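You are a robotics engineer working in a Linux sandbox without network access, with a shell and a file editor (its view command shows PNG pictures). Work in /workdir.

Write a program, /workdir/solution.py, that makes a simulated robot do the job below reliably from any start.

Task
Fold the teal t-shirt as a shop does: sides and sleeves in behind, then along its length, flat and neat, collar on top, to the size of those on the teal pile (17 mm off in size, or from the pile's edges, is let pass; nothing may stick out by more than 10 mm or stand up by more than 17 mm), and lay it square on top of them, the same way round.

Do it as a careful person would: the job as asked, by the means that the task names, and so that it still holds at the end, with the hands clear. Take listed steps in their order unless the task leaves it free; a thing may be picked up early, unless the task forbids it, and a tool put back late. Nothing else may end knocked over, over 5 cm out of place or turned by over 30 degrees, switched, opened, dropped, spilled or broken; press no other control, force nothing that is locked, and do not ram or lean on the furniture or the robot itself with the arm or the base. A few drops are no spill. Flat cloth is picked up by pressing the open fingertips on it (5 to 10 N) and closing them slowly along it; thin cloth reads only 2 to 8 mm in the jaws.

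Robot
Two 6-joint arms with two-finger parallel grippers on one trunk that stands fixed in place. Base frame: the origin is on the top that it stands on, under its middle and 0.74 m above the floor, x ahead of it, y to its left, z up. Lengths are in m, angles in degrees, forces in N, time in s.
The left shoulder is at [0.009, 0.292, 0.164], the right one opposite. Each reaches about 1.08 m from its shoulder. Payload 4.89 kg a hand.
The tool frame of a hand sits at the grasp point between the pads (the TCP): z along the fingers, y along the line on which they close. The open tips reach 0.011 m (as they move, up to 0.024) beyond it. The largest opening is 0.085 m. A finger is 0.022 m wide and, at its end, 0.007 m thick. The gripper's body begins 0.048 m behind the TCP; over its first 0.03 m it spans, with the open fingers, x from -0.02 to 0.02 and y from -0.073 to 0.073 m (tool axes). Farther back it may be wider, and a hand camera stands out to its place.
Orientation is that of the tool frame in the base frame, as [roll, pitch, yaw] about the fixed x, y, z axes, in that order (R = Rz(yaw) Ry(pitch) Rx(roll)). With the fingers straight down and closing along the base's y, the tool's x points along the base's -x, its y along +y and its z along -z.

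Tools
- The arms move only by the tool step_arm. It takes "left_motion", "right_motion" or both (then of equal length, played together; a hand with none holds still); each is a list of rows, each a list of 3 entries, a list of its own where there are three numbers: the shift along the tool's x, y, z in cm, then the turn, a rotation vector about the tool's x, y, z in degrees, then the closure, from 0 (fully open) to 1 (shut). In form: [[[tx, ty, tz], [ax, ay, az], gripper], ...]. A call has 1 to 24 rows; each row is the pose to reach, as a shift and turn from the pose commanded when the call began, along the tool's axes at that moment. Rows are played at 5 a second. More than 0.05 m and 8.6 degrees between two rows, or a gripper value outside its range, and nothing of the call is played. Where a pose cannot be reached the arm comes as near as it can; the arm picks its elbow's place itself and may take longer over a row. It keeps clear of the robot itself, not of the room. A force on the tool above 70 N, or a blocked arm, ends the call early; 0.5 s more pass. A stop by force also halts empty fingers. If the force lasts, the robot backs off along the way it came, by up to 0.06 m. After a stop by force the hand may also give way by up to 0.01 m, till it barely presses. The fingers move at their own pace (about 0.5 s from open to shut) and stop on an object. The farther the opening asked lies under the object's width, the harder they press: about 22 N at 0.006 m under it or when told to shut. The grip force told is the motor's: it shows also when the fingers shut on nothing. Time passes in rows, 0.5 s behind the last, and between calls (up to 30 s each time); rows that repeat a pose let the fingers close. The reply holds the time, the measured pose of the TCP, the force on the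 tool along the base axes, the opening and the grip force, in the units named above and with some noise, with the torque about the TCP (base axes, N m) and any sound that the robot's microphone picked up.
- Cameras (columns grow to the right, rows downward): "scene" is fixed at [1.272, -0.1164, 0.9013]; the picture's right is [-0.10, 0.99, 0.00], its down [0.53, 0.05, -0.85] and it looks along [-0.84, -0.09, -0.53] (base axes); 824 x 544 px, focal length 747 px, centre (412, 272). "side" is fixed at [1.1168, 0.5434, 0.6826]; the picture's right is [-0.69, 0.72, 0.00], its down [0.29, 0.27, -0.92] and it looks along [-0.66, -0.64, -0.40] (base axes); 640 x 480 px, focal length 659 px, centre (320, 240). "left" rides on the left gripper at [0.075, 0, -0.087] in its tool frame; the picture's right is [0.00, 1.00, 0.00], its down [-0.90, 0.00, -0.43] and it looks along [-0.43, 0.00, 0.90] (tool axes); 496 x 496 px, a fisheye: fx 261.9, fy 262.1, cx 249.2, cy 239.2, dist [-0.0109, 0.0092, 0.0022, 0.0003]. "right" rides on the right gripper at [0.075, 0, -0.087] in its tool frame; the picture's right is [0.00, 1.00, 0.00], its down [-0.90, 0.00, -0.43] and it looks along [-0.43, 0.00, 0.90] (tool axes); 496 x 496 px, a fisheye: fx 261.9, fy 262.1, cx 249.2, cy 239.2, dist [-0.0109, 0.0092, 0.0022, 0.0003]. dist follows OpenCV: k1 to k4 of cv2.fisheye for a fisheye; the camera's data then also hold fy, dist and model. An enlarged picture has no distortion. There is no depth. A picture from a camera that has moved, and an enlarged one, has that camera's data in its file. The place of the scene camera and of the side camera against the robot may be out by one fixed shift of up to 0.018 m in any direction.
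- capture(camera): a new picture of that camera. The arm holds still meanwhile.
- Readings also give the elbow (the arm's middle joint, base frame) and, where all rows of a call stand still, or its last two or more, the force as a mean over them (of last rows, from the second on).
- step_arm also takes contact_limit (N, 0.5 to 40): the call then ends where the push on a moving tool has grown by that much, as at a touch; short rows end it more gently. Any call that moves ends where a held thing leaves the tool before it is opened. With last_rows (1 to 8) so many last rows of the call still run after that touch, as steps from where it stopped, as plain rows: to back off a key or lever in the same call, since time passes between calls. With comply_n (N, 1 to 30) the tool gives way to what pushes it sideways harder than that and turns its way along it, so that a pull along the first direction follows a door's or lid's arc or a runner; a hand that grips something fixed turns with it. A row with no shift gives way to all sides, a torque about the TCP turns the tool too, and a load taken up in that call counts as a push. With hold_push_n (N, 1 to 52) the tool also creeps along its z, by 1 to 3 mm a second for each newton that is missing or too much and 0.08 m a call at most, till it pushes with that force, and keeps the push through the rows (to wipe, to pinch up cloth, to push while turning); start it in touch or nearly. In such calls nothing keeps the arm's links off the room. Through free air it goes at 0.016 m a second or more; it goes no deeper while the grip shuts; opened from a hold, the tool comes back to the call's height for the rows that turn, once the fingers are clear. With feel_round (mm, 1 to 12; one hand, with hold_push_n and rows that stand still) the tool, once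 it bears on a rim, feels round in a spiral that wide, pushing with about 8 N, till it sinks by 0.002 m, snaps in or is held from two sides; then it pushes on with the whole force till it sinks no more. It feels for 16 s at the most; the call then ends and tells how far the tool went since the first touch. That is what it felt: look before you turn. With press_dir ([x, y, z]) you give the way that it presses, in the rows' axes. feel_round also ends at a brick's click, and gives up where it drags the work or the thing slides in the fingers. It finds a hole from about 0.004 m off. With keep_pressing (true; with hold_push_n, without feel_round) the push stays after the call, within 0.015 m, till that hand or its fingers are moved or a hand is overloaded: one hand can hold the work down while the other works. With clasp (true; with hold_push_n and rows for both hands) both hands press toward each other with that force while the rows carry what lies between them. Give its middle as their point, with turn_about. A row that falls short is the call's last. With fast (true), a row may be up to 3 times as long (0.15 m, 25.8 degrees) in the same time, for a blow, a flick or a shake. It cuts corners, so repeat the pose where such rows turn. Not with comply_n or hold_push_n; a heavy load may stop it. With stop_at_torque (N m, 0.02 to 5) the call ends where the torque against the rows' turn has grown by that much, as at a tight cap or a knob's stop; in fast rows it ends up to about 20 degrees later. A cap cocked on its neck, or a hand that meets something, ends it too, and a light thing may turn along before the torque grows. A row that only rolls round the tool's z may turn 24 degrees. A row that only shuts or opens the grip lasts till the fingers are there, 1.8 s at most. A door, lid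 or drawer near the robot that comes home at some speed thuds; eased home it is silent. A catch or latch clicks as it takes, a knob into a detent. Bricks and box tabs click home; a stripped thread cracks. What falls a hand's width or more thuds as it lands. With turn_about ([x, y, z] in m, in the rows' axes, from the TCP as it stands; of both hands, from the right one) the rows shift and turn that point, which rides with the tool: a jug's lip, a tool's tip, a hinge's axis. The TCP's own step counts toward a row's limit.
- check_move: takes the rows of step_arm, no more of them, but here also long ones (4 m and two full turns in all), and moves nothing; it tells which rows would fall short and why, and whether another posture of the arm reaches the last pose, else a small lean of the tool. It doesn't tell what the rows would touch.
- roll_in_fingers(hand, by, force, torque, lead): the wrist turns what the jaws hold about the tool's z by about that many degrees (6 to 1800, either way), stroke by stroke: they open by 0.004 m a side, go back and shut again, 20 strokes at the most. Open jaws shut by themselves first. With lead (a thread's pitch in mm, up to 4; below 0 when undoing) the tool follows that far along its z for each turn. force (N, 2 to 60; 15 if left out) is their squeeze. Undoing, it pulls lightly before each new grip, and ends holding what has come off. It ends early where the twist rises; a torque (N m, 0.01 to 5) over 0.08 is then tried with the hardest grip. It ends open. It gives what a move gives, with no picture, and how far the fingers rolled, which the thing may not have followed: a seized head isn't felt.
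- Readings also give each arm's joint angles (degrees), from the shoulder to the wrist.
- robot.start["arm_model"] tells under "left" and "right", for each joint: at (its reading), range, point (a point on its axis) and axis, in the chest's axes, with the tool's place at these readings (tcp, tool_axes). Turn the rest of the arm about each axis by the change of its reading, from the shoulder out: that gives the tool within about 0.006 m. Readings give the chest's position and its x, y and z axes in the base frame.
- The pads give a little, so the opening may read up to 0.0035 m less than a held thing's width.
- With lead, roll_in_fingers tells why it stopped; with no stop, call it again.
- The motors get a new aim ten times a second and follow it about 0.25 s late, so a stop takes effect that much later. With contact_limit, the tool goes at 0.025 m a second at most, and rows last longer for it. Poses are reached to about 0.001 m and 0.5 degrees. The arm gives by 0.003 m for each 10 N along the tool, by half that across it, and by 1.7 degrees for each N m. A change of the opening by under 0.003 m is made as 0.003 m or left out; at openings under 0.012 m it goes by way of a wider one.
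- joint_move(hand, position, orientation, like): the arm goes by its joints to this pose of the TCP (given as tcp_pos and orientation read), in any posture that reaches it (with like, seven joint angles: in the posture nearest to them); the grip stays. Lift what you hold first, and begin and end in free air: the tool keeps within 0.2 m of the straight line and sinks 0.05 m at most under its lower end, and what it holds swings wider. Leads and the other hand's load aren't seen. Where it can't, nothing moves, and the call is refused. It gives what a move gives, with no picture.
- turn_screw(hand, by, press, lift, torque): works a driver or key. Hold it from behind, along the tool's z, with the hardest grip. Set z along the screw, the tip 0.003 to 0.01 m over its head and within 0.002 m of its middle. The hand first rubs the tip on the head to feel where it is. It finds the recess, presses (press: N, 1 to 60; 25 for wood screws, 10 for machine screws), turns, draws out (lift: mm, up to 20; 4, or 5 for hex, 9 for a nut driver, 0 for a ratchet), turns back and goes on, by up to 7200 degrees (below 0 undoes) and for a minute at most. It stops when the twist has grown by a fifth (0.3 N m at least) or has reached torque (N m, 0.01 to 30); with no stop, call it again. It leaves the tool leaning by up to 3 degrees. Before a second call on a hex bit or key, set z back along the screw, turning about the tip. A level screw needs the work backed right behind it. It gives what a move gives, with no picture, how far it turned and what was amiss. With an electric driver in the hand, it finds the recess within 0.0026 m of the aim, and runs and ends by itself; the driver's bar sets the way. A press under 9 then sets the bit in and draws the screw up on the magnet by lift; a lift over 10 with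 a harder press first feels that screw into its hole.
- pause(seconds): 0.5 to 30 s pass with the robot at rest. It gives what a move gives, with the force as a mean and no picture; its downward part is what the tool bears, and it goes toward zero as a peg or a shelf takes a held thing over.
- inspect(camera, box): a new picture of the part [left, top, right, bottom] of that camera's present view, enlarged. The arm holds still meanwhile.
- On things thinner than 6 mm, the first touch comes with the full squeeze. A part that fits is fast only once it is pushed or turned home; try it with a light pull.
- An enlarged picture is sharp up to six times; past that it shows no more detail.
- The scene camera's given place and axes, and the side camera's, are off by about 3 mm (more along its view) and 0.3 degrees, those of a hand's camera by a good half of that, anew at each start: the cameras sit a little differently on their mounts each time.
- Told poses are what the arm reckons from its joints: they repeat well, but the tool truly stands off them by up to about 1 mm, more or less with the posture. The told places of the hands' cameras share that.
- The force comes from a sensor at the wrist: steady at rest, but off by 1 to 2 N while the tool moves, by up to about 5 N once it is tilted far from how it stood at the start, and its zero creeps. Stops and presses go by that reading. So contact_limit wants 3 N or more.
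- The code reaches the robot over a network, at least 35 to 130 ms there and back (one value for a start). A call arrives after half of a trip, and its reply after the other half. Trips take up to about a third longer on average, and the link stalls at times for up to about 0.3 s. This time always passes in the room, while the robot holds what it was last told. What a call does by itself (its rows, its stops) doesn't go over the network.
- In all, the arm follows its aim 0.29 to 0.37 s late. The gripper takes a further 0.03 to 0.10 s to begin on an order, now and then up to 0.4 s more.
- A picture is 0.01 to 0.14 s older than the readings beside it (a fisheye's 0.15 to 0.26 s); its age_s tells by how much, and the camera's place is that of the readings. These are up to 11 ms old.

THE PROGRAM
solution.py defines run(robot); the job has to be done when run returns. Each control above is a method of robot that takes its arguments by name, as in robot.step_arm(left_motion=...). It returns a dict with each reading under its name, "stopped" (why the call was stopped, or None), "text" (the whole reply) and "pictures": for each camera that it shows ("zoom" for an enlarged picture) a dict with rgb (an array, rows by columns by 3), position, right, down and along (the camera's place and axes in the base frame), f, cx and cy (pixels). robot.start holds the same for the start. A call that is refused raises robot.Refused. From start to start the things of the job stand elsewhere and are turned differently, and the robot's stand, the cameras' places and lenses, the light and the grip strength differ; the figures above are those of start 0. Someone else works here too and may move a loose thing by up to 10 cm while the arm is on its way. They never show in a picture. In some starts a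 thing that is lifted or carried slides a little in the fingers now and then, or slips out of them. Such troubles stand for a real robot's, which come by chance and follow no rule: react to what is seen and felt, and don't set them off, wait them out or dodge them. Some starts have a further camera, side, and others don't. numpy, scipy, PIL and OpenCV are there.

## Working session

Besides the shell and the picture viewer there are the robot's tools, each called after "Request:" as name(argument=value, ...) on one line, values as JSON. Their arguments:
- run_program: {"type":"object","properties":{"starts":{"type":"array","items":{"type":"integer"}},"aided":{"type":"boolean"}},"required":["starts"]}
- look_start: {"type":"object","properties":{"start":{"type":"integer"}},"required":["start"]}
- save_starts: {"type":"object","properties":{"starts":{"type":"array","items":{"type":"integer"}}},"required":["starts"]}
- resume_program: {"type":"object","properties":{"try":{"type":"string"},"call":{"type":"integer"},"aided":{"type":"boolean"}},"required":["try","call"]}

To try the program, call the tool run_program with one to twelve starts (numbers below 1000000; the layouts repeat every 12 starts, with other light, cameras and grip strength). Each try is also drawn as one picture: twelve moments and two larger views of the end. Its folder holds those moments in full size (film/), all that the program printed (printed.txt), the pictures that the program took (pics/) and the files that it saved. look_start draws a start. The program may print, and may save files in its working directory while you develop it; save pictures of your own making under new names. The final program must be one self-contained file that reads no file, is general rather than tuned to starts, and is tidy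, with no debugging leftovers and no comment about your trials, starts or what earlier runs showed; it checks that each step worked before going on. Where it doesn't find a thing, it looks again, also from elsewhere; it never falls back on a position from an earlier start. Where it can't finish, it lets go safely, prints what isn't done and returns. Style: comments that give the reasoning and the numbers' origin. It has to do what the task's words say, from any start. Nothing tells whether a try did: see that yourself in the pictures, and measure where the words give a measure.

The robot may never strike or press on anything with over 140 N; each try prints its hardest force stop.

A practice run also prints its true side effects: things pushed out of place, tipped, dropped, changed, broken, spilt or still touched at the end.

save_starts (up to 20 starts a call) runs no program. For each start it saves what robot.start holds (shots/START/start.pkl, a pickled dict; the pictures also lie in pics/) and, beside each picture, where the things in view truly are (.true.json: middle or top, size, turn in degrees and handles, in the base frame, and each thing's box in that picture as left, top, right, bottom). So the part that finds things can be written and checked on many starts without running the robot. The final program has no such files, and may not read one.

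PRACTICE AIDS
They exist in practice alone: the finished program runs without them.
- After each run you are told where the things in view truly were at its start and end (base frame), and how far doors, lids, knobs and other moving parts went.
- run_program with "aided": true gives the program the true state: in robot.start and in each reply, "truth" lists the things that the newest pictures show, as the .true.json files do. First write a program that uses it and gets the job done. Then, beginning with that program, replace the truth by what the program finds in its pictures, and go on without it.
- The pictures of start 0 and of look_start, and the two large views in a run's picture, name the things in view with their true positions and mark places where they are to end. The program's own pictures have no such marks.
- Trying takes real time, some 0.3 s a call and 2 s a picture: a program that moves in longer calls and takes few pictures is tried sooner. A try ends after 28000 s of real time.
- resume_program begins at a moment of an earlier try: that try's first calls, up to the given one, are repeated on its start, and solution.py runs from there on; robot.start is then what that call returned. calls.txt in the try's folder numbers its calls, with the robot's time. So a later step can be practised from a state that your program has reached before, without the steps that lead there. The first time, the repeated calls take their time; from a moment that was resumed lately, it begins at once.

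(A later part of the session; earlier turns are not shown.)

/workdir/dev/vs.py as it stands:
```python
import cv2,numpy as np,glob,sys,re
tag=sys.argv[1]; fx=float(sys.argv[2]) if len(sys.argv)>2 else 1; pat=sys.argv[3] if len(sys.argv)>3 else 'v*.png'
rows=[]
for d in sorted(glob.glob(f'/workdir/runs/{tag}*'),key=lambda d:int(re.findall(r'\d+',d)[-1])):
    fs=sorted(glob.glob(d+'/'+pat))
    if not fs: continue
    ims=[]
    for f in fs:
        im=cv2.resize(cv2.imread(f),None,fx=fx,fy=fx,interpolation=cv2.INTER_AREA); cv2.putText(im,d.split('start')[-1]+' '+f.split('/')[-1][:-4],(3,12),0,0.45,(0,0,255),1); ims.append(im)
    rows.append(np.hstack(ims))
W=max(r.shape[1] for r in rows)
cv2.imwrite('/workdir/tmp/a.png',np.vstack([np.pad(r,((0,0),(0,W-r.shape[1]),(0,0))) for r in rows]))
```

```bash
cd /workdir; python3 dev/vs.py 008 0.55; for s in 0 1 2 8 11 12 13 14; do echo == $s; grep -E "TRUTH|corners|stretch|stopped|TEXT" runs/008_start$s/log.txt | cut -c1-260; done
```

```text
== 0
TRUTH start [[[0.268, -0.042, 0.002], [0.2, -0.083, 0.002], [0.115, -0.002, 0.001], [0.268, -0.136, 0.001]], [0.097, -0.083, 0.002], 0.108, 0.21]
TRUTH line [[[0.265, 0.088, 0.018], [0.438, 0.014, 0.002], [0.292, 0.019, 0.001], [0.369, 0.336, 0.015]], [0.343, 0.214, 0.005], 0.047, 0.34]
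TRUTH side [[[0.301, 0.065, 0.029], [0.431, -0.067, 0.004], [0.32, 0.032, 0.001], [0.459, 0.274, 0.012]], [0.303, 0.264, 0.01], 0.049, 0.44]
corners [([0.472, 0.276], np.float64(0.09)), ([0.446, 0.309], np.float64(0.0)), ([0.398, 0.338], np.float64(0.11)), ([0.308, 0.261], np.float64(0.0)), ([0.412, -0.086], np.float64(0.02)), ([0.473, -0.088], np.float64(0.0))] want 0 False
TEXT clock: 33.9 | left_tcp_pos: [0.4609, 0.2931, 0.0347] | left_orientation: [179.9, 35.5, 89.6] | left_contact_force: [3.6, 2.4, -3.1] | left_moment: [-0.38, 0.07, -0.26] | left_gripper_width: 0.0047 | left_finger_force: 22.0 | left_joint angles: [-21.4, 8.9
TEXT clock: 35.1 | left_tcp_pos: [0.4608, 0.2915, 0.0343] | left_orientation: [179.9, 34.8, 90.2] | left_contact_force: [4.9, -3.5, -3.6] | left_moment: [0.05, 0.07, 0.09] | left_gripper_width: 0.0047 | left_finger_force: 21.7 | left_joint angles: [-20.9, 8.7,
TEXT clock: 36.7 | left_tcp_pos: [0.4629, 0.293, 0.0675] | left_orientation: [178.2, 37.3, 87.1] | left_contact_force: [15.9, 6.6, -26.8] | left_moment: [-1.59, -0.64, -1.11] | left_gripper_width: 0.0369 | left_finger_force: 0.0 | left_joint angles: [-22.2, 4.
TEXT clock: 39.8 | left_tcp_pos: [0.4335, 0.4979, 0.1676] | left_orientation: [-169.7, 5.8, 150.5] | left_contact_force: [0.4, -0.1, -0.9] | left_moment: [0.0, 0.05, -0.01] | left_gripper_width: 0.0395 | left_finger_force: 0.2 | left_joint angles: [-38.6, -11.
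step 5 real 2.5 clock 42.7 stopped in row 5 (left hand): the arm was blocked (forearm on something outside); the commanded pose is now the measured one err 0.456 ('r', [0.2534, 0.1802, 0.3374], [1.0, 0.3, 0.4], 0.0) ('l', [0.3324, 0.3279, 0.202], [0.0, -0.3, -
TEXT clock: 42.7 | left_tcp_pos: [0.3324, 0.3279, 0.202] | left_orientation: [-170.1, 5.5, 151.0] | left_contact_force: [0.0, -0.3, -0.2] | left_moment: [0.02, 0.01, 0.0] | left_gripper_width: 0.0395 | left_finger_force: 0.0 | left_joint angles: [-19.7, -35.2,
TRUTH line [[[0.301, 0.065, 0.029], [0.431, -0.067, 0.004], [0.32, 0.032, 0.001], [0.448, 0.273, 0.015]], [0.302, 0.264, 0.01], 0.042, 0.44]
TEXT clock: 45.1 | left_tcp_pos: [0.3618, 0.2052, 0.1658] | left_orientation: [-171.8, 0.6, 174.8] | left_contact_force: [0.0, 0.6, 0.2] | left_moment: [-0.09, 0.01, -0.02] | left_gripper_width: 0.0395 | left_finger_force: 0.1 | left_joint angles: [8.4, -17.8,
TEXT clock: 46.5 | left_tcp_pos: [0.3618, 0.2053, 0.1658] | left_orientation: [-171.7, 0.7, 174.8] | left_contact_force: [0.1, 0.7, 0.3] | left_moment: [-0.1, 0.03, -0.03] | left_gripper_width: 0.0 | left_finger_force: 18.1 | left_joint angles: [8.3, -17.9, 0.
TEXT clock: 52.0 | left_tcp_pos: [0.7206, 0.46, 0.175] | left_orientation: [-171.7, 24.1, 29.7] | left_contact_force: [-0.2, 0.8, -0.5] | left_moment: [-0.09, 0.06, 0.07] | left_gripper_width: 0.0 | left_finger_force: 17.9 | left_joint angles: [-14.4, 40.2, 0.
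TEXT clock: 53.2 | left_tcp_pos: [0.7561, 0.3952, 0.1517] | left_orientation: [-171.7, 24.1, 29.8] | left_contact_force: [-0.6, 0.2, -0.4] | left_moment: [-0.02, 0.01, 0.03] | left_gripper_width: 0.0 | left_finger_force: 17.3 | left_joint angles: [-9.2, 46.2, 
TEXT clock: 57.4 | left_tcp_pos: [0.5033, 0.3946, 0.4718] | left_orientation: [-176.1, 6.9, 120.3] | left_contact_force: [0.3, -0.5, -0.4] | left_moment: [0.08, 0.06, -0.02] | left_gripper_width: 0.0405 | left_finger_force: 0.1 | left_joint angles: [-18.6, -6.
TRUTH side [[[0.301, 0.065, 0.029], [0.431, -0.067, 0.004], [0.32, 0.032, 0.001], [0.448, 0.273, 0.015]], [0.302, 0.264, 0.01], 0.042, 0.44]
corners [([0.382, 0.328], np.float64(0.03)), ([0.407, -0.089], np.float64(0.0)), ([0.458, -0.102], np.float64(0.07))] want 0 False
TEXT clock: 61.2 | left_tcp_pos: [0.6143, 0.4318, 0.3069] | left_orientation: [172.6, 3.1, 23.2] | left_contact_force: [-0.1, -0.3, 0.2] | left_moment: [0.03, 0.0, 0.0] | left_gripper_width: 0.0405 | left_finger_force: 0.1 | left_joint angles: [-18.7, 6.6, 0.0
TEXT clock: 63.1 | left_tcp_pos: [0.6143, 0.4317, 0.3061] | left_orientation: [172.6, 3.1, 23.2] | left_contact_force: [-0.1, 0.0, -0.4] | left_moment: [-0.02, -0.01, 0.01] | left_gripper_width: 0.0 | left_finger_force: 15.8 | left_joint angles: [-18.7, 6.6, 0
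TEXT clock: 67.8 | left_tcp_pos: [0.6412, 0.2556, 0.5856] | left_orientation: [178.3, 7.8, 79.0] | left_contact_force: [0.6, 0.0, 0.0] | left_moment: [0.0, 0.11, -0.02] | left_gripper_width: 0.0 | left_finger_force: 15.7 | left_joint angles: [-0.3, 34.6, 0.0, 
step 7 real 1.7 clock 69.8 stopped in row 7 (right hand): the arm was blocked; the commanded pose is now the measured one err 0.566 ('l', [0.7089, 0.3987, 0.4925], [1.1, 0.5, -1.7], 0.0) ('r', [0.2914, -0.1319, 0.308], [1.1, 0.6, 0.1], 0.0401)
TEXT clock: 69.8 | left_tcp_pos: [0.7089, 0.3987, 0.4925] | left_orientation: [178.2, 19.7, 72.1] | left_contact_force: [1.1, 0.5, -1.7] | left_moment: [-0.07, 0.17, -0.04] | left_gripper_width: 0.0 | left_finger_force: 16.4 | left_joint angles: [-16.5, 32.9, 
TRUTH line [[[0.301, 0.065, 0.029], [0.431, -0.067, 0.004], [0.32, 0.032, 0.001], [0.448, 0.273, 0.015]], [0.302, 0.264, 0.01], 0.042, 0.44]
step 23 real 53.3 clock 80.8 stopped in row 23 (right hand): the force on the tool passed its limit at 70 N (the readings are from after the stop); the commanded pose is now the measured one err 0.050 ('l', [0.427, 0.4738, 0.0559], [-0.2, 0.9, -0.8], 0.0) ('r'
TEXT clock: 80.8 | left_tcp_pos: [0.427, 0.4738, 0.0559] | left_orientation: [-164.2, 19.7, 92.6] | left_contact_force: [-0.2, 0.9, -0.8] | left_moment: [-0.14, 0.07, 0.03] | left_gripper_width: 0.0 | left_finger_force: 16.4 | left_joint angles: [-34.8, 7.2, 0
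TRUTH side [[[0.229, -0.232, 0.032], [0.412, -0.251, 0.048], [0.308, -0.211, 0.001], [0.393, -0.087, 0.014]], [0.221, -0.079, 0.013], 0.097, 0.33]
corners [([0.544, -0.221], np.float64(0.03)), ([0.214, -0.09], np.float64(0.06)), ([0.23, -0.251], np.float64(0.0)), ([0.35, -0.395], np.float64(0.0)), ([0.535, -0.391], np.float64(0.02)), ([0.547, -0.327], np.float64(0.03)), ([0.547, -0.292], np.float64(0.08)
TRUTH line [[[0.371, -0.132, 0.04], [0.384, 0.132, 0.03], [0.295, 0.192, 0.001], [0.394, 0.097, 0.001]], [0.401, 0.305, 0.002], 0.05, 0.41]
TRUTH side [[[0.461, -0.138, 0.037], [0.287, 0.008, 0.002], [0.271, 0.307, 0.001], [0.325, 0.126, 0.001]], [0.451, 0.316, 0.002], 0.038, 0.58]
corners [([0.468, 0.332], np.float64(0.04)), ([0.256, 0.297], np.float64(0.03)), ([0.246, -0.018], np.float64(0.06)), ([0.469, -0.148], np.float64(0.07))] want 1 False
stretch 0.2 [0.0, 0.0, 0.0] [[0.348, 0.014, 0.497], [0.386, 0.003, 0.191], [0.254, 0.086, 0.001], [0.342, -0.019, 0.138]]
stretch 0.215 [-0.2, -0.7, -0.1] [[0.349, 0.007, 0.497], [0.402, 0.019, 0.195], [0.252, 0.063, 0.001], [0.382, -0.016, 0.138]]
stretch 0.23 [-0.6, -1.4, 0.1] [[0.349, 0.0, 0.498], [0.401, 0.007, 0.195], [0.252, 0.064, 0.001], [0.378, -0.026, 0.139]]
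stretch 0.245 [0.1, -1.2, -0.5] [[0.349, -0.008, 0.497], [0.399, -0.004, 0.194], [0.251, 0.063, 0.001], [0.373, -0.035, 0.138]]
stretch 0.26 [0.1, -1.1, 0.7] [[0.349, -0.015, 0.498], [0.4, -0.01, 0.195], [0.251, 0.057, 0.002], [0.375, -0.041, 0.138]]
stretch 0.275 [0.6, -0.4, 0.2] [[0.349, -0.022, 0.497], [0.399, -0.017, 0.194], [0.251, 0.051, 0.002], [0.373, -0.048, 0.138]]
stretch 0.29 [0.3, -0.5, -0.0] [[0.349, -0.03, 0.498], [0.4, -0.024, 0.195], [0.251, 0.045, 0.002], [0.374, -0.055, 0.138]]
stretch 0.305 [-0.2, -0.8, 0.4] [[0.349, -0.037, 0.498], [0.399, -0.031, 0.194], [0.251, 0.037, 0.002], [0.373, -0.062, 0.138]]
stretch 0.32 [0.2, -1.2, -0.1] [[0.349, -0.045, 0.498], [0.4, -0.039, 0.195], [0.251, 0.03, 0.002], [0.374, -0.07, 0.138]]
stretch 0.335 [0.1, -1.3, 0.1] [[0.349, -0.052, 0.497], [0.399, -0.047, 0.194], [0.251, 0.022, 0.002], [0.373, -0.077, 0.138]]
stretch 0.35 [0.5, -0.9, -0.4] [[0.349, -0.059, 0.498], [0.4, -0.055, 0.195], [0.252, 0.015, 0.002], [0.374, -0.085, 0.138]]
stretch 0.365 [0.2, -0.8, -0.4] [[0.349, -0.067, 0.498], [0.399, -0.063, 0.195], [0.252, 0.006, 0.002], [0.373, -0.093, 0.139]]
TRUTH hung [[[0.349, -0.074, 0.498], [0.399, -0.071, 0.195], [0.252, -0.005, 0.002], [0.373, -0.101, 0.139]], [0.403, -0.053, 0.034], 0.498, 0.15]
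TRUTH end [[[0.536, -0.069, 0.012], [0.299, -0.043, 0.01], [0.412, -0.116, 0.001], [0.331, -0.083, 0.009]], [0.421, 0.004, 0.02], 0.059, 0.27]
== 1
TRUTH start [[[0.301, -0.009, 0.002], [0.238, -0.058, 0.002], [0.144, 0.012, 0.001], [0.312, -0.102, 0.001]], [0.136, -0.07, 0.002], 0.108, 0.2]
TRUTH line [[[0.456, 0.139, 0.002], [0.261, 0.116, 0.002], [0.4, -0.022, 0.009], [0.371, 0.338, 0.014]], [0.384, 0.138, 0.03], 0.049, 0.38]
TRUTH side [[[0.359, 0.331, 0.002], [0.295, 0.081, 0.002], [0.475, -0.072, 0.012], [0.461, 0.283, 0.009]], [0.427, 0.138, 0.002], 0.042, 0.43]
corners [([0.445, 0.196], np.float64(0.01)), ([0.464, 0.282], np.float64(0.01)), ([0.445, 0.326], np.float64(0.0)), ([0.284, 0.332], np.float64(0.52)), ([0.299, 0.008], np.float64(0.07)), ([0.4, -0.041], np.float64(0.05)), ([0.462, -0.089], np.float64(0.01))] 
TRUTH line [[[0.304, -0.11, 0.021], [0.333, 0.127, 0.031], [0.357, 0.182, 0.001], [0.324, 0.1, 0.03]], [0.368, 0.177, 0.026], 0.075, 0.3]
TRUTH side [[[0.383, -0.078, 0.008], [0.244, 0.071, 0.002], [0.466, 0.29, 0.001], [0.337, 0.131, 0.007]], [0.442, 0.267, 0.028], 0.043, 0.44]
corners [([0.504, 0.293], np.float64(0.13)), ([0.412, 0.294], np.float64(0.24)), ([0.234, 0.072], np.float64(0.03)), ([0.377, -0.13], np.float64(0.25)), ([0.441, -0.103], np.float64(0.0)), ([0.462, -0.074], np.float64(0.0))] want 1 True
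TRUTH line [[[0.321, 0.097, 0.052], [0.369, 0.34, 0.026], [0.279, 0.104, 0.005], [0.396, -0.068, 0.004]], [0.375, 0.055, 0.002], 0.067, 0.34]
TRUTH side [[[0.407, 0.085, 0.031], [0.46, 0.316, 0.022], [0.223, 0.161, 0.001], [0.484, -0.09, 0.013]], [0.294, -0.014, 0.009], 0.045, 0.56]
corners [([0.463, 0.312], np.float64(0.01)), ([0.445, 0.316], np.float64(0.0)), ([0.304, 0.2], np.float64(0.03)), ([0.219, 0.17], np.float64(0.16)), ([0.313, -0.064], np.float64(0.0)), ([0.448, -0.13], np.float64(0.01)), ([0.495, -0.102], np.float64(0.18)), ([
TRUTH line [[[0.335, 0.092, 0.055], [0.37, 0.34, 0.027], [0.409, 0.111, 0.001], [0.387, -0.073, 0.008]], [0.243, 0.045, 0.002], 0.062, 0.39]
TRUTH side [[[0.392, 0.094, 0.022], [0.46, 0.318, 0.022], [0.367, 0.173, 0.001], [0.466, -0.118, 0.001]], [0.29, -0.01, 0.002], 0.041, 0.55]
corners [([0.465, 0.314], np.float64(0.02)), ([0.275, -0.056], np.float64(0.05)), ([0.474, -0.126], np.float64(0.03)), ([0.473, -0.043], np.float64(0.0))] want 0 False
stretch 0.2 [0.0, 0.0, 0.0] [[0.267, 0.187, 0.232], [0.342, 0.2, 0.487], [0.403, 0.205, 0.15], [0.414, 0.155, 0.012]]
stretch 0.215 [1.0, -0.3, -0.8] [[0.281, 0.196, 0.227], [0.342, 0.207, 0.487], [0.414, 0.232, 0.151], [0.446, 0.176, 0.018]]
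stretch 0.23 [1.4, -0.7, -0.8] [[0.281, 0.19, 0.226], [0.342, 0.214, 0.487], [0.413, 0.228, 0.15], [0.446, 0.171, 0.019]]
stretch 0.245 [0.6, 0.8, -0.3] [[0.279, 0.204, 0.227], [0.342, 0.222, 0.487], [0.409, 0.235, 0.149], [0.438, 0.178, 0.017]]
stretch 0.26 [-0.5, -0.9, -1.3] [[0.278, 0.211, 0.228], [0.343, 0.23, 0.487], [0.411, 0.242, 0.15], [0.44, 0.198, 0.017]]
stretch 0.275 [0.9, -0.9, -0.7] [[0.279, 0.218, 0.227], [0.342, 0.237, 0.487], [0.413, 0.248, 0.151], [0.442, 0.197, 0.018]]
stretch 0.29 [-0.0, -1.0, -0.4] [[0.278, 0.226, 0.229], [0.342, 0.245, 0.488], [0.41, 0.259, 0.151], [0.44, 0.21, 0.018]]
stretch 0.305 [0.8, 0.3, -0.7] [[0.278, 0.234, 0.228], [0.342, 0.252, 0.487], [0.412, 0.264, 0.151], [0.44, 0.213, 0.018]]
stretch 0.32 [0.9, 0.5, -0.4] [[0.279, 0.241, 0.228], [0.342, 0.26, 0.487], [0.411, 0.272, 0.15], [0.441, 0.223, 0.018]]
stretch 0.335 [0.5, -1.4, -0.6] [[0.279, 0.249, 0.228], [0.343, 0.267, 0.487], [0.412, 0.279, 0.15], [0.441, 0.23, 0.017]]
stretch 0.35 [0.3, -1.3, -0.9] [[0.279, 0.256, 0.227], [0.343, 0.274, 0.487], [0.412, 0.287, 0.15], [0.44, 0.237, 0.017]]
stretch 0.365 [0.6, -0.6, -0.5] [[0.278, 0.263, 0.228], [0.342, 0.282, 0.487], [0.411, 0.295, 0.151], [0.441, 0.244, 0.018]]
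TRUTH hung [[[0.277, 0.271, 0.228], [0.342, 0.289, 0.487], [0.411, 0.307, 0.15], [0.442, 0.256, 0.018]], [0.285, 0.367, 0.067], 0.493, 0.14]
TRUTH end [[[0.315, 0.29, 0.041], [0.526, 0.28, 0.014], [0.276, 0.296, 0.001], [0.275, 0.228, 0.001]], [0.129, 0.358, 0.008], 0.06, 0.38]
== 2
TRUTH start [[[0.332, -0.01, 0.002], [0.253, -0.013, 0.002], [0.217, 0.098, 0.001], [0.287, -0.092, 0.001]], [0.163, 0.037, 0.002], 0.108, 0.21]
TRUTH line [[[0.273, 0.085, 0.025], [0.434, 0.015, 0.002], [0.315, 0.02, 0.001], [0.369, 0.336, 0.016]], [0.343, 0.21, 0.004], 0.051, 0.33]
TRUTH side [[[0.33, 0.036, 0.017], [0.447, -0.104, 0.005], [0.274, 0.043, 0.001], [0.459, 0.272, 0.012]], [0.298, 0.274, 0.012], 0.051, 0.51]
corners [([0.47, 0.267], np.float64(0.07)), ([0.439, 0.313], np.float64(0.02)), ([0.408, 0.334], np.float64(0.08)), ([0.307, 0.269], np.float64(0.02)), ([0.291, 0.254], np.float64(0.06)), ([0.245, 0.029], np.float64(0.06)), ([0.436, -0.108], np.float64(0.12)),
step 24 real 30.4 clock 34.5 stopped in row 22 (right hand): the force on the tool passed its limit at 70 N (the readings are from after the stop) (hand on the other arm); the commanded pose is now the measured one err 0.084 ('r', [0.4065, 0.3103, 0.1064], [-0
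TEXT clock: 34.5 | left_tcp_pos: [0.462, 0.2939, 0.0316] | left_orientation: [178.8, 39.2, 87.8] | left_contact_force: [-0.7, -2.6, 7.8] | left_moment: [0.23, 0.03, 0.06] | left_gripper_width: 0.0048 | left_finger_force: 27.1 | left_joint angles: [-23.2, 10.5,
step 3 real 7.7 clock 35.6 stopped in row 3 (right hand): the force on the tool passed its limit at 70 N (the readings are from after the stop) (hand on the other arm); the commanded pose is now the measured one err 0.070 ('r', [0.4099, 0.3222, 0.0936], [-0.3,
TEXT clock: 35.6 | left_tcp_pos: [0.4636, 0.2953, 0.0299] | left_orientation: [174.8, 45.6, 83.3] | left_contact_force: [-0.7, 0.4, 10.2] | left_moment: [-0.22, -0.03, -0.04] | left_gripper_width: 0.0048 | left_finger_force: 26.6 | left_joint angles: [-26.3, 1
step 5 real 13.6 clock 38.1 stopped in row 4 (right hand): the force on the tool passed its limit at 70 N (the readings are from after the stop); the commanded pose is now the measured one err 0.125 ('l', [0.462, 0.3013, 0.0598], [-0.3, 0.1, 1.0], 0.0396)
TEXT clock: 38.1 | left_tcp_pos: [0.462, 0.3013, 0.0598] | left_orientation: [171.9, 47.6, 80.1] | left_contact_force: [-0.3, 0.1, 1.0] | left_moment: [0.23, -0.06, 0.14] | left_gripper_width: 0.0396 | left_finger_force: 0.2 | left_joint angles: [-28.2, 8.4, 0
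TRUTH line [[[0.33, 0.039, 0.016], [0.447, -0.104, 0.005], [0.274, 0.044, 0.001], [0.447, 0.272, 0.014]], [0.293, 0.273, 0.011], 0.043, 0.52]
TRUTH side [[[0.279, 0.226, 0.015], [0.388, 0.078, 0.005], [0.219, 0.237, 0.001], [0.386, 0.323, 0.037]], [0.358, 0.413, 0.003], 0.055, 0.41]
< truncated lines 88-236 >
..., 0.005], [0.314, 0.054, 0.001], [0.451, 0.278, 0.014]], [0.317, 0.283, 0.004], 0.049, 0.43]
TEXT clock: 116.3 | left_tcp_pos: [0.58, 0.6103, 0.5736] | left_orientation: [154.2, 28.9, 51.7] | left_contact_force: [-0.3, -0.1, 0.8] | left_moment: [0.05, 0.01, 0.03] | left_gripper_width: 0.0 | left_finger_force: 29.9 | left_joint angles: [-46.7, 37.3, 0.
TEXT clock: 119.0 | left_tcp_pos: [0.5547, 0.6158, 0.5503] | left_orientation: [157.3, 28.9, 53.1] | left_contact_force: [0.1, 0.2, 0.6] | left_moment: [0.0, 0.03, -0.01] | left_gripper_width: 0.0 | left_finger_force: 30.3 | left_joint angles: [-48.0, 24.5, 0.
TEXT clock: 121.2 | left_tcp_pos: [0.6099, 0.5929, 0.5701] | left_orientation: [158.2, 25.8, 55.5] | left_contact_force: [0.3, 0.2, 0.7] | left_moment: [0.0, 0.1, -0.05] | left_gripper_width: 0.0 | left_finger_force: 30.2 | left_joint angles: [-42.5, 37.5, 0.0
TEXT clock: 123.6 | left_tcp_pos: [0.6105, 0.5916, 0.5706] | left_orientation: [158.1, 25.7, 55.5] | left_contact_force: [0.6, 0.1, 0.5] | left_moment: [-0.01, 0.1, -0.07] | left_gripper_width: 0.0248 | left_finger_force: 0.1 | left_joint angles: [-42.4, 37.5,
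TEXT clock: 125.1 | left_tcp_pos: [0.5385, 0.5981, 0.584] | left_orientation: [159.8, 30.4, 71.9] | left_contact_force: [0.1, 0.4, 0.2] | left_moment: [-0.07, 0.03, -0.05] | left_gripper_width: 0.0348 | left_finger_force: 0.0 | left_joint angles: [-50.2, 16.2,
TRUTH end [[[0.281, 0.095, 0.029], [0.441, -0.087, 0.005], [0.314, 0.054, 0.001], [0.451, 0.278, 0.014]], [0.317, 0.283, 0.004], 0.049, 0.43]
== 13
TRUTH start [[[0.301, -0.009, 0.002], [0.238, -0.058, 0.002], [0.144, 0.012, 0.001], [0.312, -0.102, 0.001]], [0.136, -0.07, 0.002], 0.108, 0.2]
TRUTH line [[[0.467, 0.134, 0.002], [0.266, 0.126, 0.002], [0.389, -0.034, 0.007], [0.37, 0.339, 0.014]], [0.338, 0.147, 0.04], 0.053, 0.37]
TRUTH side [[[0.344, 0.34, 0.002], [0.305, 0.086, 0.002], [0.472, -0.09, 0.015], [0.461, 0.288, 0.009]], [0.423, 0.094, 0.017], 0.035, 0.51]
corners [([0.447, 0.332], np.float64(0.0)), ([0.337, 0.336], np.float64(0.0)), ([0.272, 0.328], np.float64(0.41)), ([0.301, -0.0], np.float64(0.43)), ([0.404, -0.044], np.float64(0.02)), ([0.462, -0.098], np.float64(0.04))] want 0 True
TEXT clock: 31.3 | left_tcp_pos: [0.46, 0.3038, 0.0352] | left_orientation: [179.8, 35.0, 89.8] | left_contact_force: [-0.7, -0.5, 1.1] | left_moment: [0.07, -0.02, 0.08] | left_gripper_width: 0.0048 | left_finger_force: 33.1 | left_joint angles: [-22.8, 8.3, 
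TEXT clock: 32.3 | left_tcp_pos: [0.4601, 0.3038, 0.0351] | left_orientation: [179.8, 35.0, 89.8] | left_contact_force: [-0.3, -0.5, 1.1] | left_moment: [0.09, 0.01, 0.07] | left_gripper_width: 0.0048 | left_finger_force: 32.9 | left_joint angles: [-22.8, 8.3,
TEXT clock: 33.8 | left_tcp_pos: [0.4599, 0.304, 0.1069] | left_orientation: [179.7, 34.9, 89.8] | left_contact_force: [0.3, -0.3, -0.3] | left_moment: [0.01, 0.05, -0.02] | left_gripper_width: 0.0396 | left_finger_force: 0.1 | left_joint angles: [-22.8, -2.2,
TEXT clock: 36.3 | left_tcp_pos: [0.4319, 0.5097, 0.2036] | left_orientation: [-170.3, 4.9, 152.8] | left_contact_force: [0.0, -0.1, -0.9] | left_moment: [0.01, -0.01, 0.01] | left_gripper_width: 0.0396 | left_finger_force: 0.0 | left_joint angles: [-39.7, -13
step 10 real 2.1 clock 39.5 stopped in row 9 (left hand): the arm was blocked (forearm on something outside); the commanded pose is now the measured one err 0.338 ('r', [0.391, 0.1068, 0.2637], [-0.6, -0.5, 0.3], 0.0) ('l', [0.3369, 0.3315, 0.2369], [0.4, -0.4
TEXT clock: 39.5 | left_tcp_pos: [0.3369, 0.3315, 0.2369] | left_orientation: [-170.9, 4.7, 153.3] | left_contact_force: [0.4, -0.4, -0.5] | left_moment: [0.03, 0.06, 0.01] | left_gripper_width: 0.0396 | left_finger_force: 0.0 | left_joint angles: [-19.3, -35.
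TRUTH line [[[0.344, 0.34, 0.002], [0.305, 0.086, 0.002], [0.472, -0.09, 0.015], [0.467, 0.295, 0.006]], [0.423, 0.094, 0.017], 0.034, 0.51]
TEXT clock: 42.9 | left_tcp_pos: [0.2761, 0.3217, 0.0364] | left_orientation: [179.1, -0.3, -134.0] | left_contact_force: [0.1, -0.1, 0.1] | left_moment: [0.02, 0.02, 0.01] | left_gripper_width: 0.0396 | left_finger_force: 0.2 | left_joint angles: [-9.3, -26.2
TEXT clock: 49.8 | left_tcp_pos: [0.4307, 0.283, 0.0682] | left_orientation: [-165.0, 20.1, 92.2] | left_contact_force: [0.2, -0.1, 0.0] | left_moment: [0.02, 0.03, 0.0] | left_gripper_width: 0.0 | left_finger_force: 26.7 | left_joint angles: [-10.8, 4.3, 0.0,
TEXT clock: 50.8 | left_tcp_pos: [0.4657, 0.2831, 0.0519] | left_orientation: [-165.2, 20.1, 92.3] | left_contact_force: [0.3, -1.1, -0.5] | left_moment: [0.12, 0.09, -0.04] | left_gripper_width: 0.0 | left_finger_force: 25.9 | left_joint angles: [-10.0, 10.5,
TEXT clock: 54.8 | left_tcp_pos: [0.3744, 0.1029, 0.3693] | left_orientation: [-179.6, 1.1, -179.8] | left_contact_force: [0.1, 0.0, -0.4] | left_moment: [0.0, 0.0, 0.0] | left_gripper_width: 0.04 | left_finger_force: 0.0 | left_joint angles: [27.9, -9.4, 0.0,
TRUTH side [[[0.344, 0.34, 0.002], [0.305, 0.086, 0.002], [0.479, -0.091, 0.016], [0.474, 0.295, 0.004]], [0.423, 0.095, 0.014], 0.032, 0.52]
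corners [([0.433, 0.334], np.float64(0.05)), ([0.335, 0.332], np.float64(0.0)), ([0.269, 0.324], np.float64(0.36)), ([0.297, -0.004], np.float64(0.41)), ([0.402, -0.051], np.float64(0.02)), ([0.441, -0.087], np.float64(0.04)), ([0.474, -0.083], np.float64(0.14
TEXT clock: 58.2 | left_tcp_pos: [0.3327, 0.3238, 0.0365] | left_orientation: [-179.9, 0.9, 165.0] | left_contact_force: [0.3, -0.4, 0.1] | left_moment: [0.07, 0.04, 0.02] | left_gripper_width: 0.04 | left_finger_force: 0.1 | left_joint angles: [-8.6, -13.6, 0
TEXT clock: 59.8 | left_tcp_pos: [0.3329, 0.3239, 0.0363] | left_orientation: [-179.9, 0.9, 165.0] | left_contact_force: [0.1, 0.0, 0.3] | left_moment: [0.01, 0.01, 0.02] | left_gripper_width: 0.0 | left_finger_force: 27.1 | left_joint angles: [-8.6, -13.6, 0.
TEXT clock: 62.8 | left_tcp_pos: [0.34, 0.21, 0.5152] | left_orientation: [-160.6, 15.0, 92.6] | left_contact_force: [-0.5, -0.4, -1.0] | left_moment: [0.03, 0.0, 0.0] | left_gripper_width: 0.0 | left_finger_force: 26.3 | left_joint angles: [2.1, -10.4, 0.0, 7
stretch 0.2 [0.0, 0.0, 0.0] [[0.344, 0.34, 0.002], [0.305, 0.086, 0.002], [0.478, -0.09, 0.016], [0.474, 0.295, 0.004]]
TEXT clock: 63.7 | left_tcp_pos: [0.3402, 0.2173, 0.5153] | left_orientation: [-160.4, 15.1, 92.6] | left_contact_force: [0.0, -0.6, -0.8] | left_moment: [0.06, 0.05, -0.02] | left_gripper_width: 0.0 | left_finger_force: 26.8 | left_joint angles: [0.9, -10.6, 
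stretch 0.215 [0.1, -0.7, 0.2] [[0.344, 0.34, 0.002], [0.305, 0.086, 0.002], [0.478, -0.09, 0.016], [0.474, 0.295, 0.004]]
TEXT clock: 64.5 | left_tcp_pos: [0.3403, 0.2252, 0.5153] | left_orientation: [-160.4, 15.1, 92.7] | left_contact_force: [-0.3, -0.6, -0.8] | left_moment: [0.07, 0.01, -0.03] | left_gripper_width: 0.0 | left_finger_force: 26.7 | left_joint angles: [-0.4, -11.0
stretch 0.23 [-0.3, -0.9, 0.4] [[0.344, 0.34, 0.002], [0.305, 0.086, 0.002], [0.478, -0.09, 0.016], [0.474, 0.295, 0.004]]
TEXT clock: 65.3 | left_tcp_pos: [0.3404, 0.2322, 0.5153] | left_orientation: [-160.5, 15.1, 92.6] | left_contact_force: [0.0, -0.8, -1.0] | left_moment: [0.09, 0.04, -0.04] | left_gripper_width: 0.0 | left_finger_force: 26.8 | left_joint angles: [-1.5, -11.2,
stretch 0.245 [-0.4, -1.0, -0.4] [[0.344, 0.34, 0.002], [0.305, 0.086, 0.002], [0.478, -0.09, 0.016], [0.474, 0.295, 0.004]]
TEXT clock: 66.2 | left_tcp_pos: [0.3406, 0.2401, 0.5153] | left_orientation: [-160.5, 15.1, 92.6] | left_contact_force: [-0.2, -0.7, 0.2] | left_moment: [0.11, -0.03, -0.02] | left_gripper_width: 0.0 | left_finger_force: 26.5 | left_joint angles: [-2.8, -11.5
stretch 0.26 [-0.6, -0.9, 0.5] [[0.344, 0.34, 0.002], [0.305, 0.086, 0.002], [0.478, -0.09, 0.016], [0.474, 0.295, 0.004]]
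TEXT clock: 67.0 | left_tcp_pos: [0.3406, 0.2473, 0.5152] | left_orientation: [-160.5, 15.1, 92.7] | left_contact_force: [0.3, -0.8, -0.3] | left_moment: [0.1, 0.04, -0.05] | left_gripper_width: 0.0 | left_finger_force: 26.2 | left_joint angles: [-3.9, -11.7, 
stretch 0.275 [0.2, -1.2, 0.0] [[0.344, 0.34, 0.002], [0.305, 0.086, 0.002], [0.478, -0.09, 0.016], [0.474, 0.295, 0.004]]
TEXT clock: 67.8 | left_tcp_pos: [0.3402, 0.2544, 0.5153] | left_orientation: [-160.4, 15.1, 92.6] | left_contact_force: [0.3, -0.7, -0.8] | left_moment: [0.09, 0.07, -0.05] | left_gripper_width: 0.0 | left_finger_force: 27.1 | left_joint angles: [-5.1, -11.9,
stretch 0.29 [0.3, -0.8, -0.0] [[0.344, 0.34, 0.002], [0.305, 0.086, 0.002], [0.478, -0.09, 0.016], [0.474, 0.295, 0.004]]
TEXT clock: 68.7 | left_tcp_pos: [0.3405, 0.2624, 0.515] | left_orientation: [-160.4, 15.1, 92.7] | left_contact_force: [0.1, -0.2, -0.1] | left_moment: [0.05, 0.01, -0.02] | left_gripper_width: 0.0 | left_finger_force: 26.9 | left_joint angles: [-6.4, -12.2, 
stretch 0.305 [-0.4, -0.2, 0.6] [[0.344, 0.34, 0.002], [0.305, 0.086, 0.002], [0.478, -0.09, 0.016], [0.474, 0.295, 0.004]]
TEXT clock: 69.6 | left_tcp_pos: [0.3409, 0.2696, 0.5149] | left_orientation: [-160.5, 15.1, 92.7] | left_contact_force: [0.6, -0.6, -0.7] | left_moment: [0.08, 0.11, -0.05] | left_gripper_width: 0.0 | left_finger_force: 27.2 | left_joint angles: [-7.6, -12.3,
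stretch 0.32 [0.7, -0.7, -0.3] [[0.344, 0.34, 0.002], [0.305, 0.086, 0.002], [0.478, -0.09, 0.016], [0.474, 0.295, 0.004]]
TEXT clock: 70.5 | left_tcp_pos: [0.3402, 0.277, 0.5149] | left_orientation: [-160.5, 15.1, 92.6] | left_contact_force: [-0.1, -0.5, 0.1] | left_moment: [0.09, -0.02, -0.03] | left_gripper_width: 0.0 | left_finger_force: 26.7 | left_joint angles: [-8.8, -12.5,
stretch 0.335 [-0.6, -0.4, 0.1] [[0.344, 0.34, 0.002], [0.305, 0.086, 0.002], [0.478, -0.09, 0.016], [0.474, 0.295, 0.004]]
TEXT clock: 71.3 | left_tcp_pos: [0.3403, 0.2848, 0.5149] | left_orientation: [-160.5, 15.1, 92.7] | left_contact_force: [-0.2, -0.5, -0.6] | left_moment: [0.05, 0.01, -0.02] | left_gripper_width: 0.0 | left_finger_force: 27.1 | left_joint angles: [-10.1, -12.
stretch 0.35 [-0.7, -1.0, 0.1] [[0.344, 0.34, 0.002], [0.305, 0.086, 0.002], [0.478, -0.09, 0.016], [0.474, 0.295, 0.004]]
TEXT clock: 72.1 | left_tcp_pos: [0.3409, 0.2919, 0.5147] | left_orientation: [-160.4, 15.1, 92.7] | left_contact_force: [0.1, -0.1, -0.6] | left_moment: [0.0, 0.03, -0.02] | left_gripper_width: 0.0 | left_finger_force: 26.7 | left_joint angles: [-11.3, -12.8,
stretch 0.365 [0.1, -0.5, 0.0] [[0.344, 0.34, 0.002], [0.305, 0.086, 0.002], [0.478, -0.09, 0.016], [0.474, 0.295, 0.004]]
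TEXT clock: 73.0 | left_tcp_pos: [0.3407, 0.2992, 0.5147] | left_orientation: [-160.5, 15.1, 92.6] | left_contact_force: [0.2, -0.5, -0.3] | left_moment: [0.06, 0.03, -0.03] | left_gripper_width: 0.0 | left_finger_force: 26.8 | left_joint angles: [-12.5, -12.9
TRUTH hung [[[0.344, 0.34, 0.002], [0.305, 0.086, 0.002], [0.478, -0.09, 0.016], [0.474, 0.295, 0.004]], [0.423, 0.095, 0.014], 0.032, 0.52]
TEXT clock: 77.8 | left_tcp_pos: [0.5332, 0.2875, 0.0477] | left_orientation: [-145.3, 10.0, 92.9] | left_contact_force: [0.5, -0.6, -0.3] | left_moment: [0.08, 0.12, -0.09] | left_gripper_width: 0.0 | left_finger_force: 26.8 | left_joint angles: [-4.0, 28.9, 
TEXT clock: 79.4 | left_tcp_pos: [0.5724, 0.2884, 0.1283] | left_orientation: [-145.6, 9.9, 92.9] | left_contact_force: [-0.3, -0.6, -1.1] | left_moment: [0.06, 0.08, -0.07] | left_gripper_width: 0.0249 | left_finger_force: 0.1 | left_joint angles: [-3.9, 27.9
TEXT clock: 82.4 | left_tcp_pos: [0.3531, 0.1028, 0.4589] | left_orientation: [-179.6, 1.2, -179.8] | left_contact_force: [0.0, -0.1, -0.2] | left_moment: [0.02, 0.0, 0.01] | left_gripper_width: 0.0851 | left_finger_force: 0.1 | left_joint angles: [29.3, -9.4,
TRUTH end [[[0.344, 0.34, 0.002], [0.305, 0.086, 0.002], [0.478, -0.09, 0.016], [0.474, 0.295, 0.004]], [0.423, 0.095, 0.014], 0.032, 0.52]
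== 14
TRUTH start [[[0.332, -0.01, 0.002], [0.253, -0.013, 0.002], [0.217, 0.098, 0.001], [0.287, -0.092, 0.001]], [0.163, 0.037, 0.002], 0.108, 0.21]
TRUTH line [[[0.273, 0.092, 0.035], [0.43, 0.005, 0.002], [0.286, 0.007, 0.001], [0.369, 0.336, 0.015]], [0.347, 0.199, 0.006], 0.047, 0.34]
TRUTH side [[[0.327, 0.116, 0.016], [0.383, 0.081, 0.002], [0.443, -0.07, 0.005], [0.459, 0.276, 0.012]], [0.342, 0.155, 0.043], 0.05, 0.3]
corners [([0.468, 0.27], np.float64(0.01)), ([0.44, 0.308], np.float64(0.01)), ([0.296, 0.028], np.float64(0.02)), ([0.397, -0.036], np.float64(0.02)), ([0.451, -0.076], np.float64(0.0))] want 0 False
TRUTH line [[[0.401, 0.17, 0.038], [0.339, -0.027, 0.052], [0.338, -0.002, 0.041], [0.399, 0.233, 0.001]], [0.346, 0.021, 0.002], 0.059, 0.3]
TRUTH side [[[0.23, 0.096, 0.002], [0.362, -0.041, 0.012], [0.283, -0.114, 0.001], [0.461, 0.296, 0.001]], [0.312, 0.114, 0.004], 0.041, 0.45]
corners [([0.468, 0.302], np.float64(0.04)), ([0.312, 0.159], np.float64(0.0)), ([0.226, 0.088], np.float64(0.06)), ([0.28, -0.128], np.float64(0.3)), ([0.369, -0.116], np.float64(0.03)), ([0.444, -0.108], np.float64(0.0)), ([0.47, -0.093], np.float64(0.12))] 
TRUTH line [[[0.369, 0.347, 0.016], [0.304, 0.144, 0.005], [0.356, -0.121, 0.007], [0.316, 0.048, 0.024]], [0.369, -0.007, 0.002], 0.05, 0.39]
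TRUTH side [[[0.459, 0.342, 0.009], [0.256, 0.145, 0.007], [0.462, -0.136, 0.015], [0.318, 0.098, 0.013]], [0.309, -0.029, 0.002], 0.035, 0.44]
corners [([0.451, 0.333], np.float64(0.07)), ([0.246, 0.131], np.float64(0.25)), ([0.457, -0.144], np.float64(0.07))] want 1 True
stretch 0.2 [0.0, 0.0, 0.0] [[0.338, 0.207, 0.477], [0.34, 0.015, 0.484], [0.365, 0.026, 0.143], [0.302, 0.205, 0.129]]
stretch 0.215 [0.0, -1.2, -0.2] [[0.338, 0.215, 0.477], [0.34, 0.008, 0.484], [0.354, 0.027, 0.144], [0.301, 0.215, 0.131]]
stretch 0.23 [-0.3, -1.1, -0.4] [[0.338, 0.223, 0.476], [0.341, 0.001, 0.485], [0.357, 0.024, 0.144], [0.297, 0.229, 0.131]]
stretch 0.245 [0.2, -1.8, -0.9] [[0.338, 0.23, 0.477], [0.341, -0.006, 0.484], [0.359, 0.024, 0.145], [0.294, 0.236, 0.131]]
stretch 0.26 [0.4, -1.2, -0.5] [[0.339, 0.237, 0.477], [0.341, -0.014, 0.484], [0.364, 0.024, 0.147], [0.292, 0.239, 0.133]]
stretch 0.275 [0.5, -1.0, -0.4] [[0.339, 0.245, 0.477], [0.341, -0.021, 0.484], [0.38, 0.014, 0.148], [0.289, 0.238, 0.133]]
stretch 0.29 [1.1, -1.2, -0.8] [[0.338, 0.252, 0.477], [0.341, -0.029, 0.485], [0.409, -0.023, 0.149], [0.286, 0.231, 0.134]]
stretch 0.305 [0.4, -2.4, -0.4] [[0.338, 0.26, 0.477], [0.341, -0.036, 0.484], [0.408, -0.029, 0.145], [0.287, 0.226, 0.136]]
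stretch 0.32 [0.1, -4.4, -0.6] [[0.338, 0.267, 0.477], [0.34, -0.043, 0.484], [0.406, -0.019, 0.147], [0.289, 0.222, 0.138]]
stretch 0.335 [0.4, -8.3, -0.6] [[0.338, 0.274, 0.477], [0.341, -0.05, 0.485], [0.404, -0.007, 0.154], [0.294, 0.228, 0.14]]
TRUTH hung [[[0.338, 0.274, 0.477], [0.341, -0.05, 0.485], [0.397, 0.003, 0.154], [0.294, 0.23, 0.139]], [0.322, 0.082, 0.075], 0.491, 0.13]
TRUTH end [[[0.526, 0.267, 0.005], [0.546, -0.031, 0.003], [0.348, -0.028, 0.001], [0.247, 0.239, 0.001]], [0.347, 0.094, 0.002], 0.053, 0.62]
```

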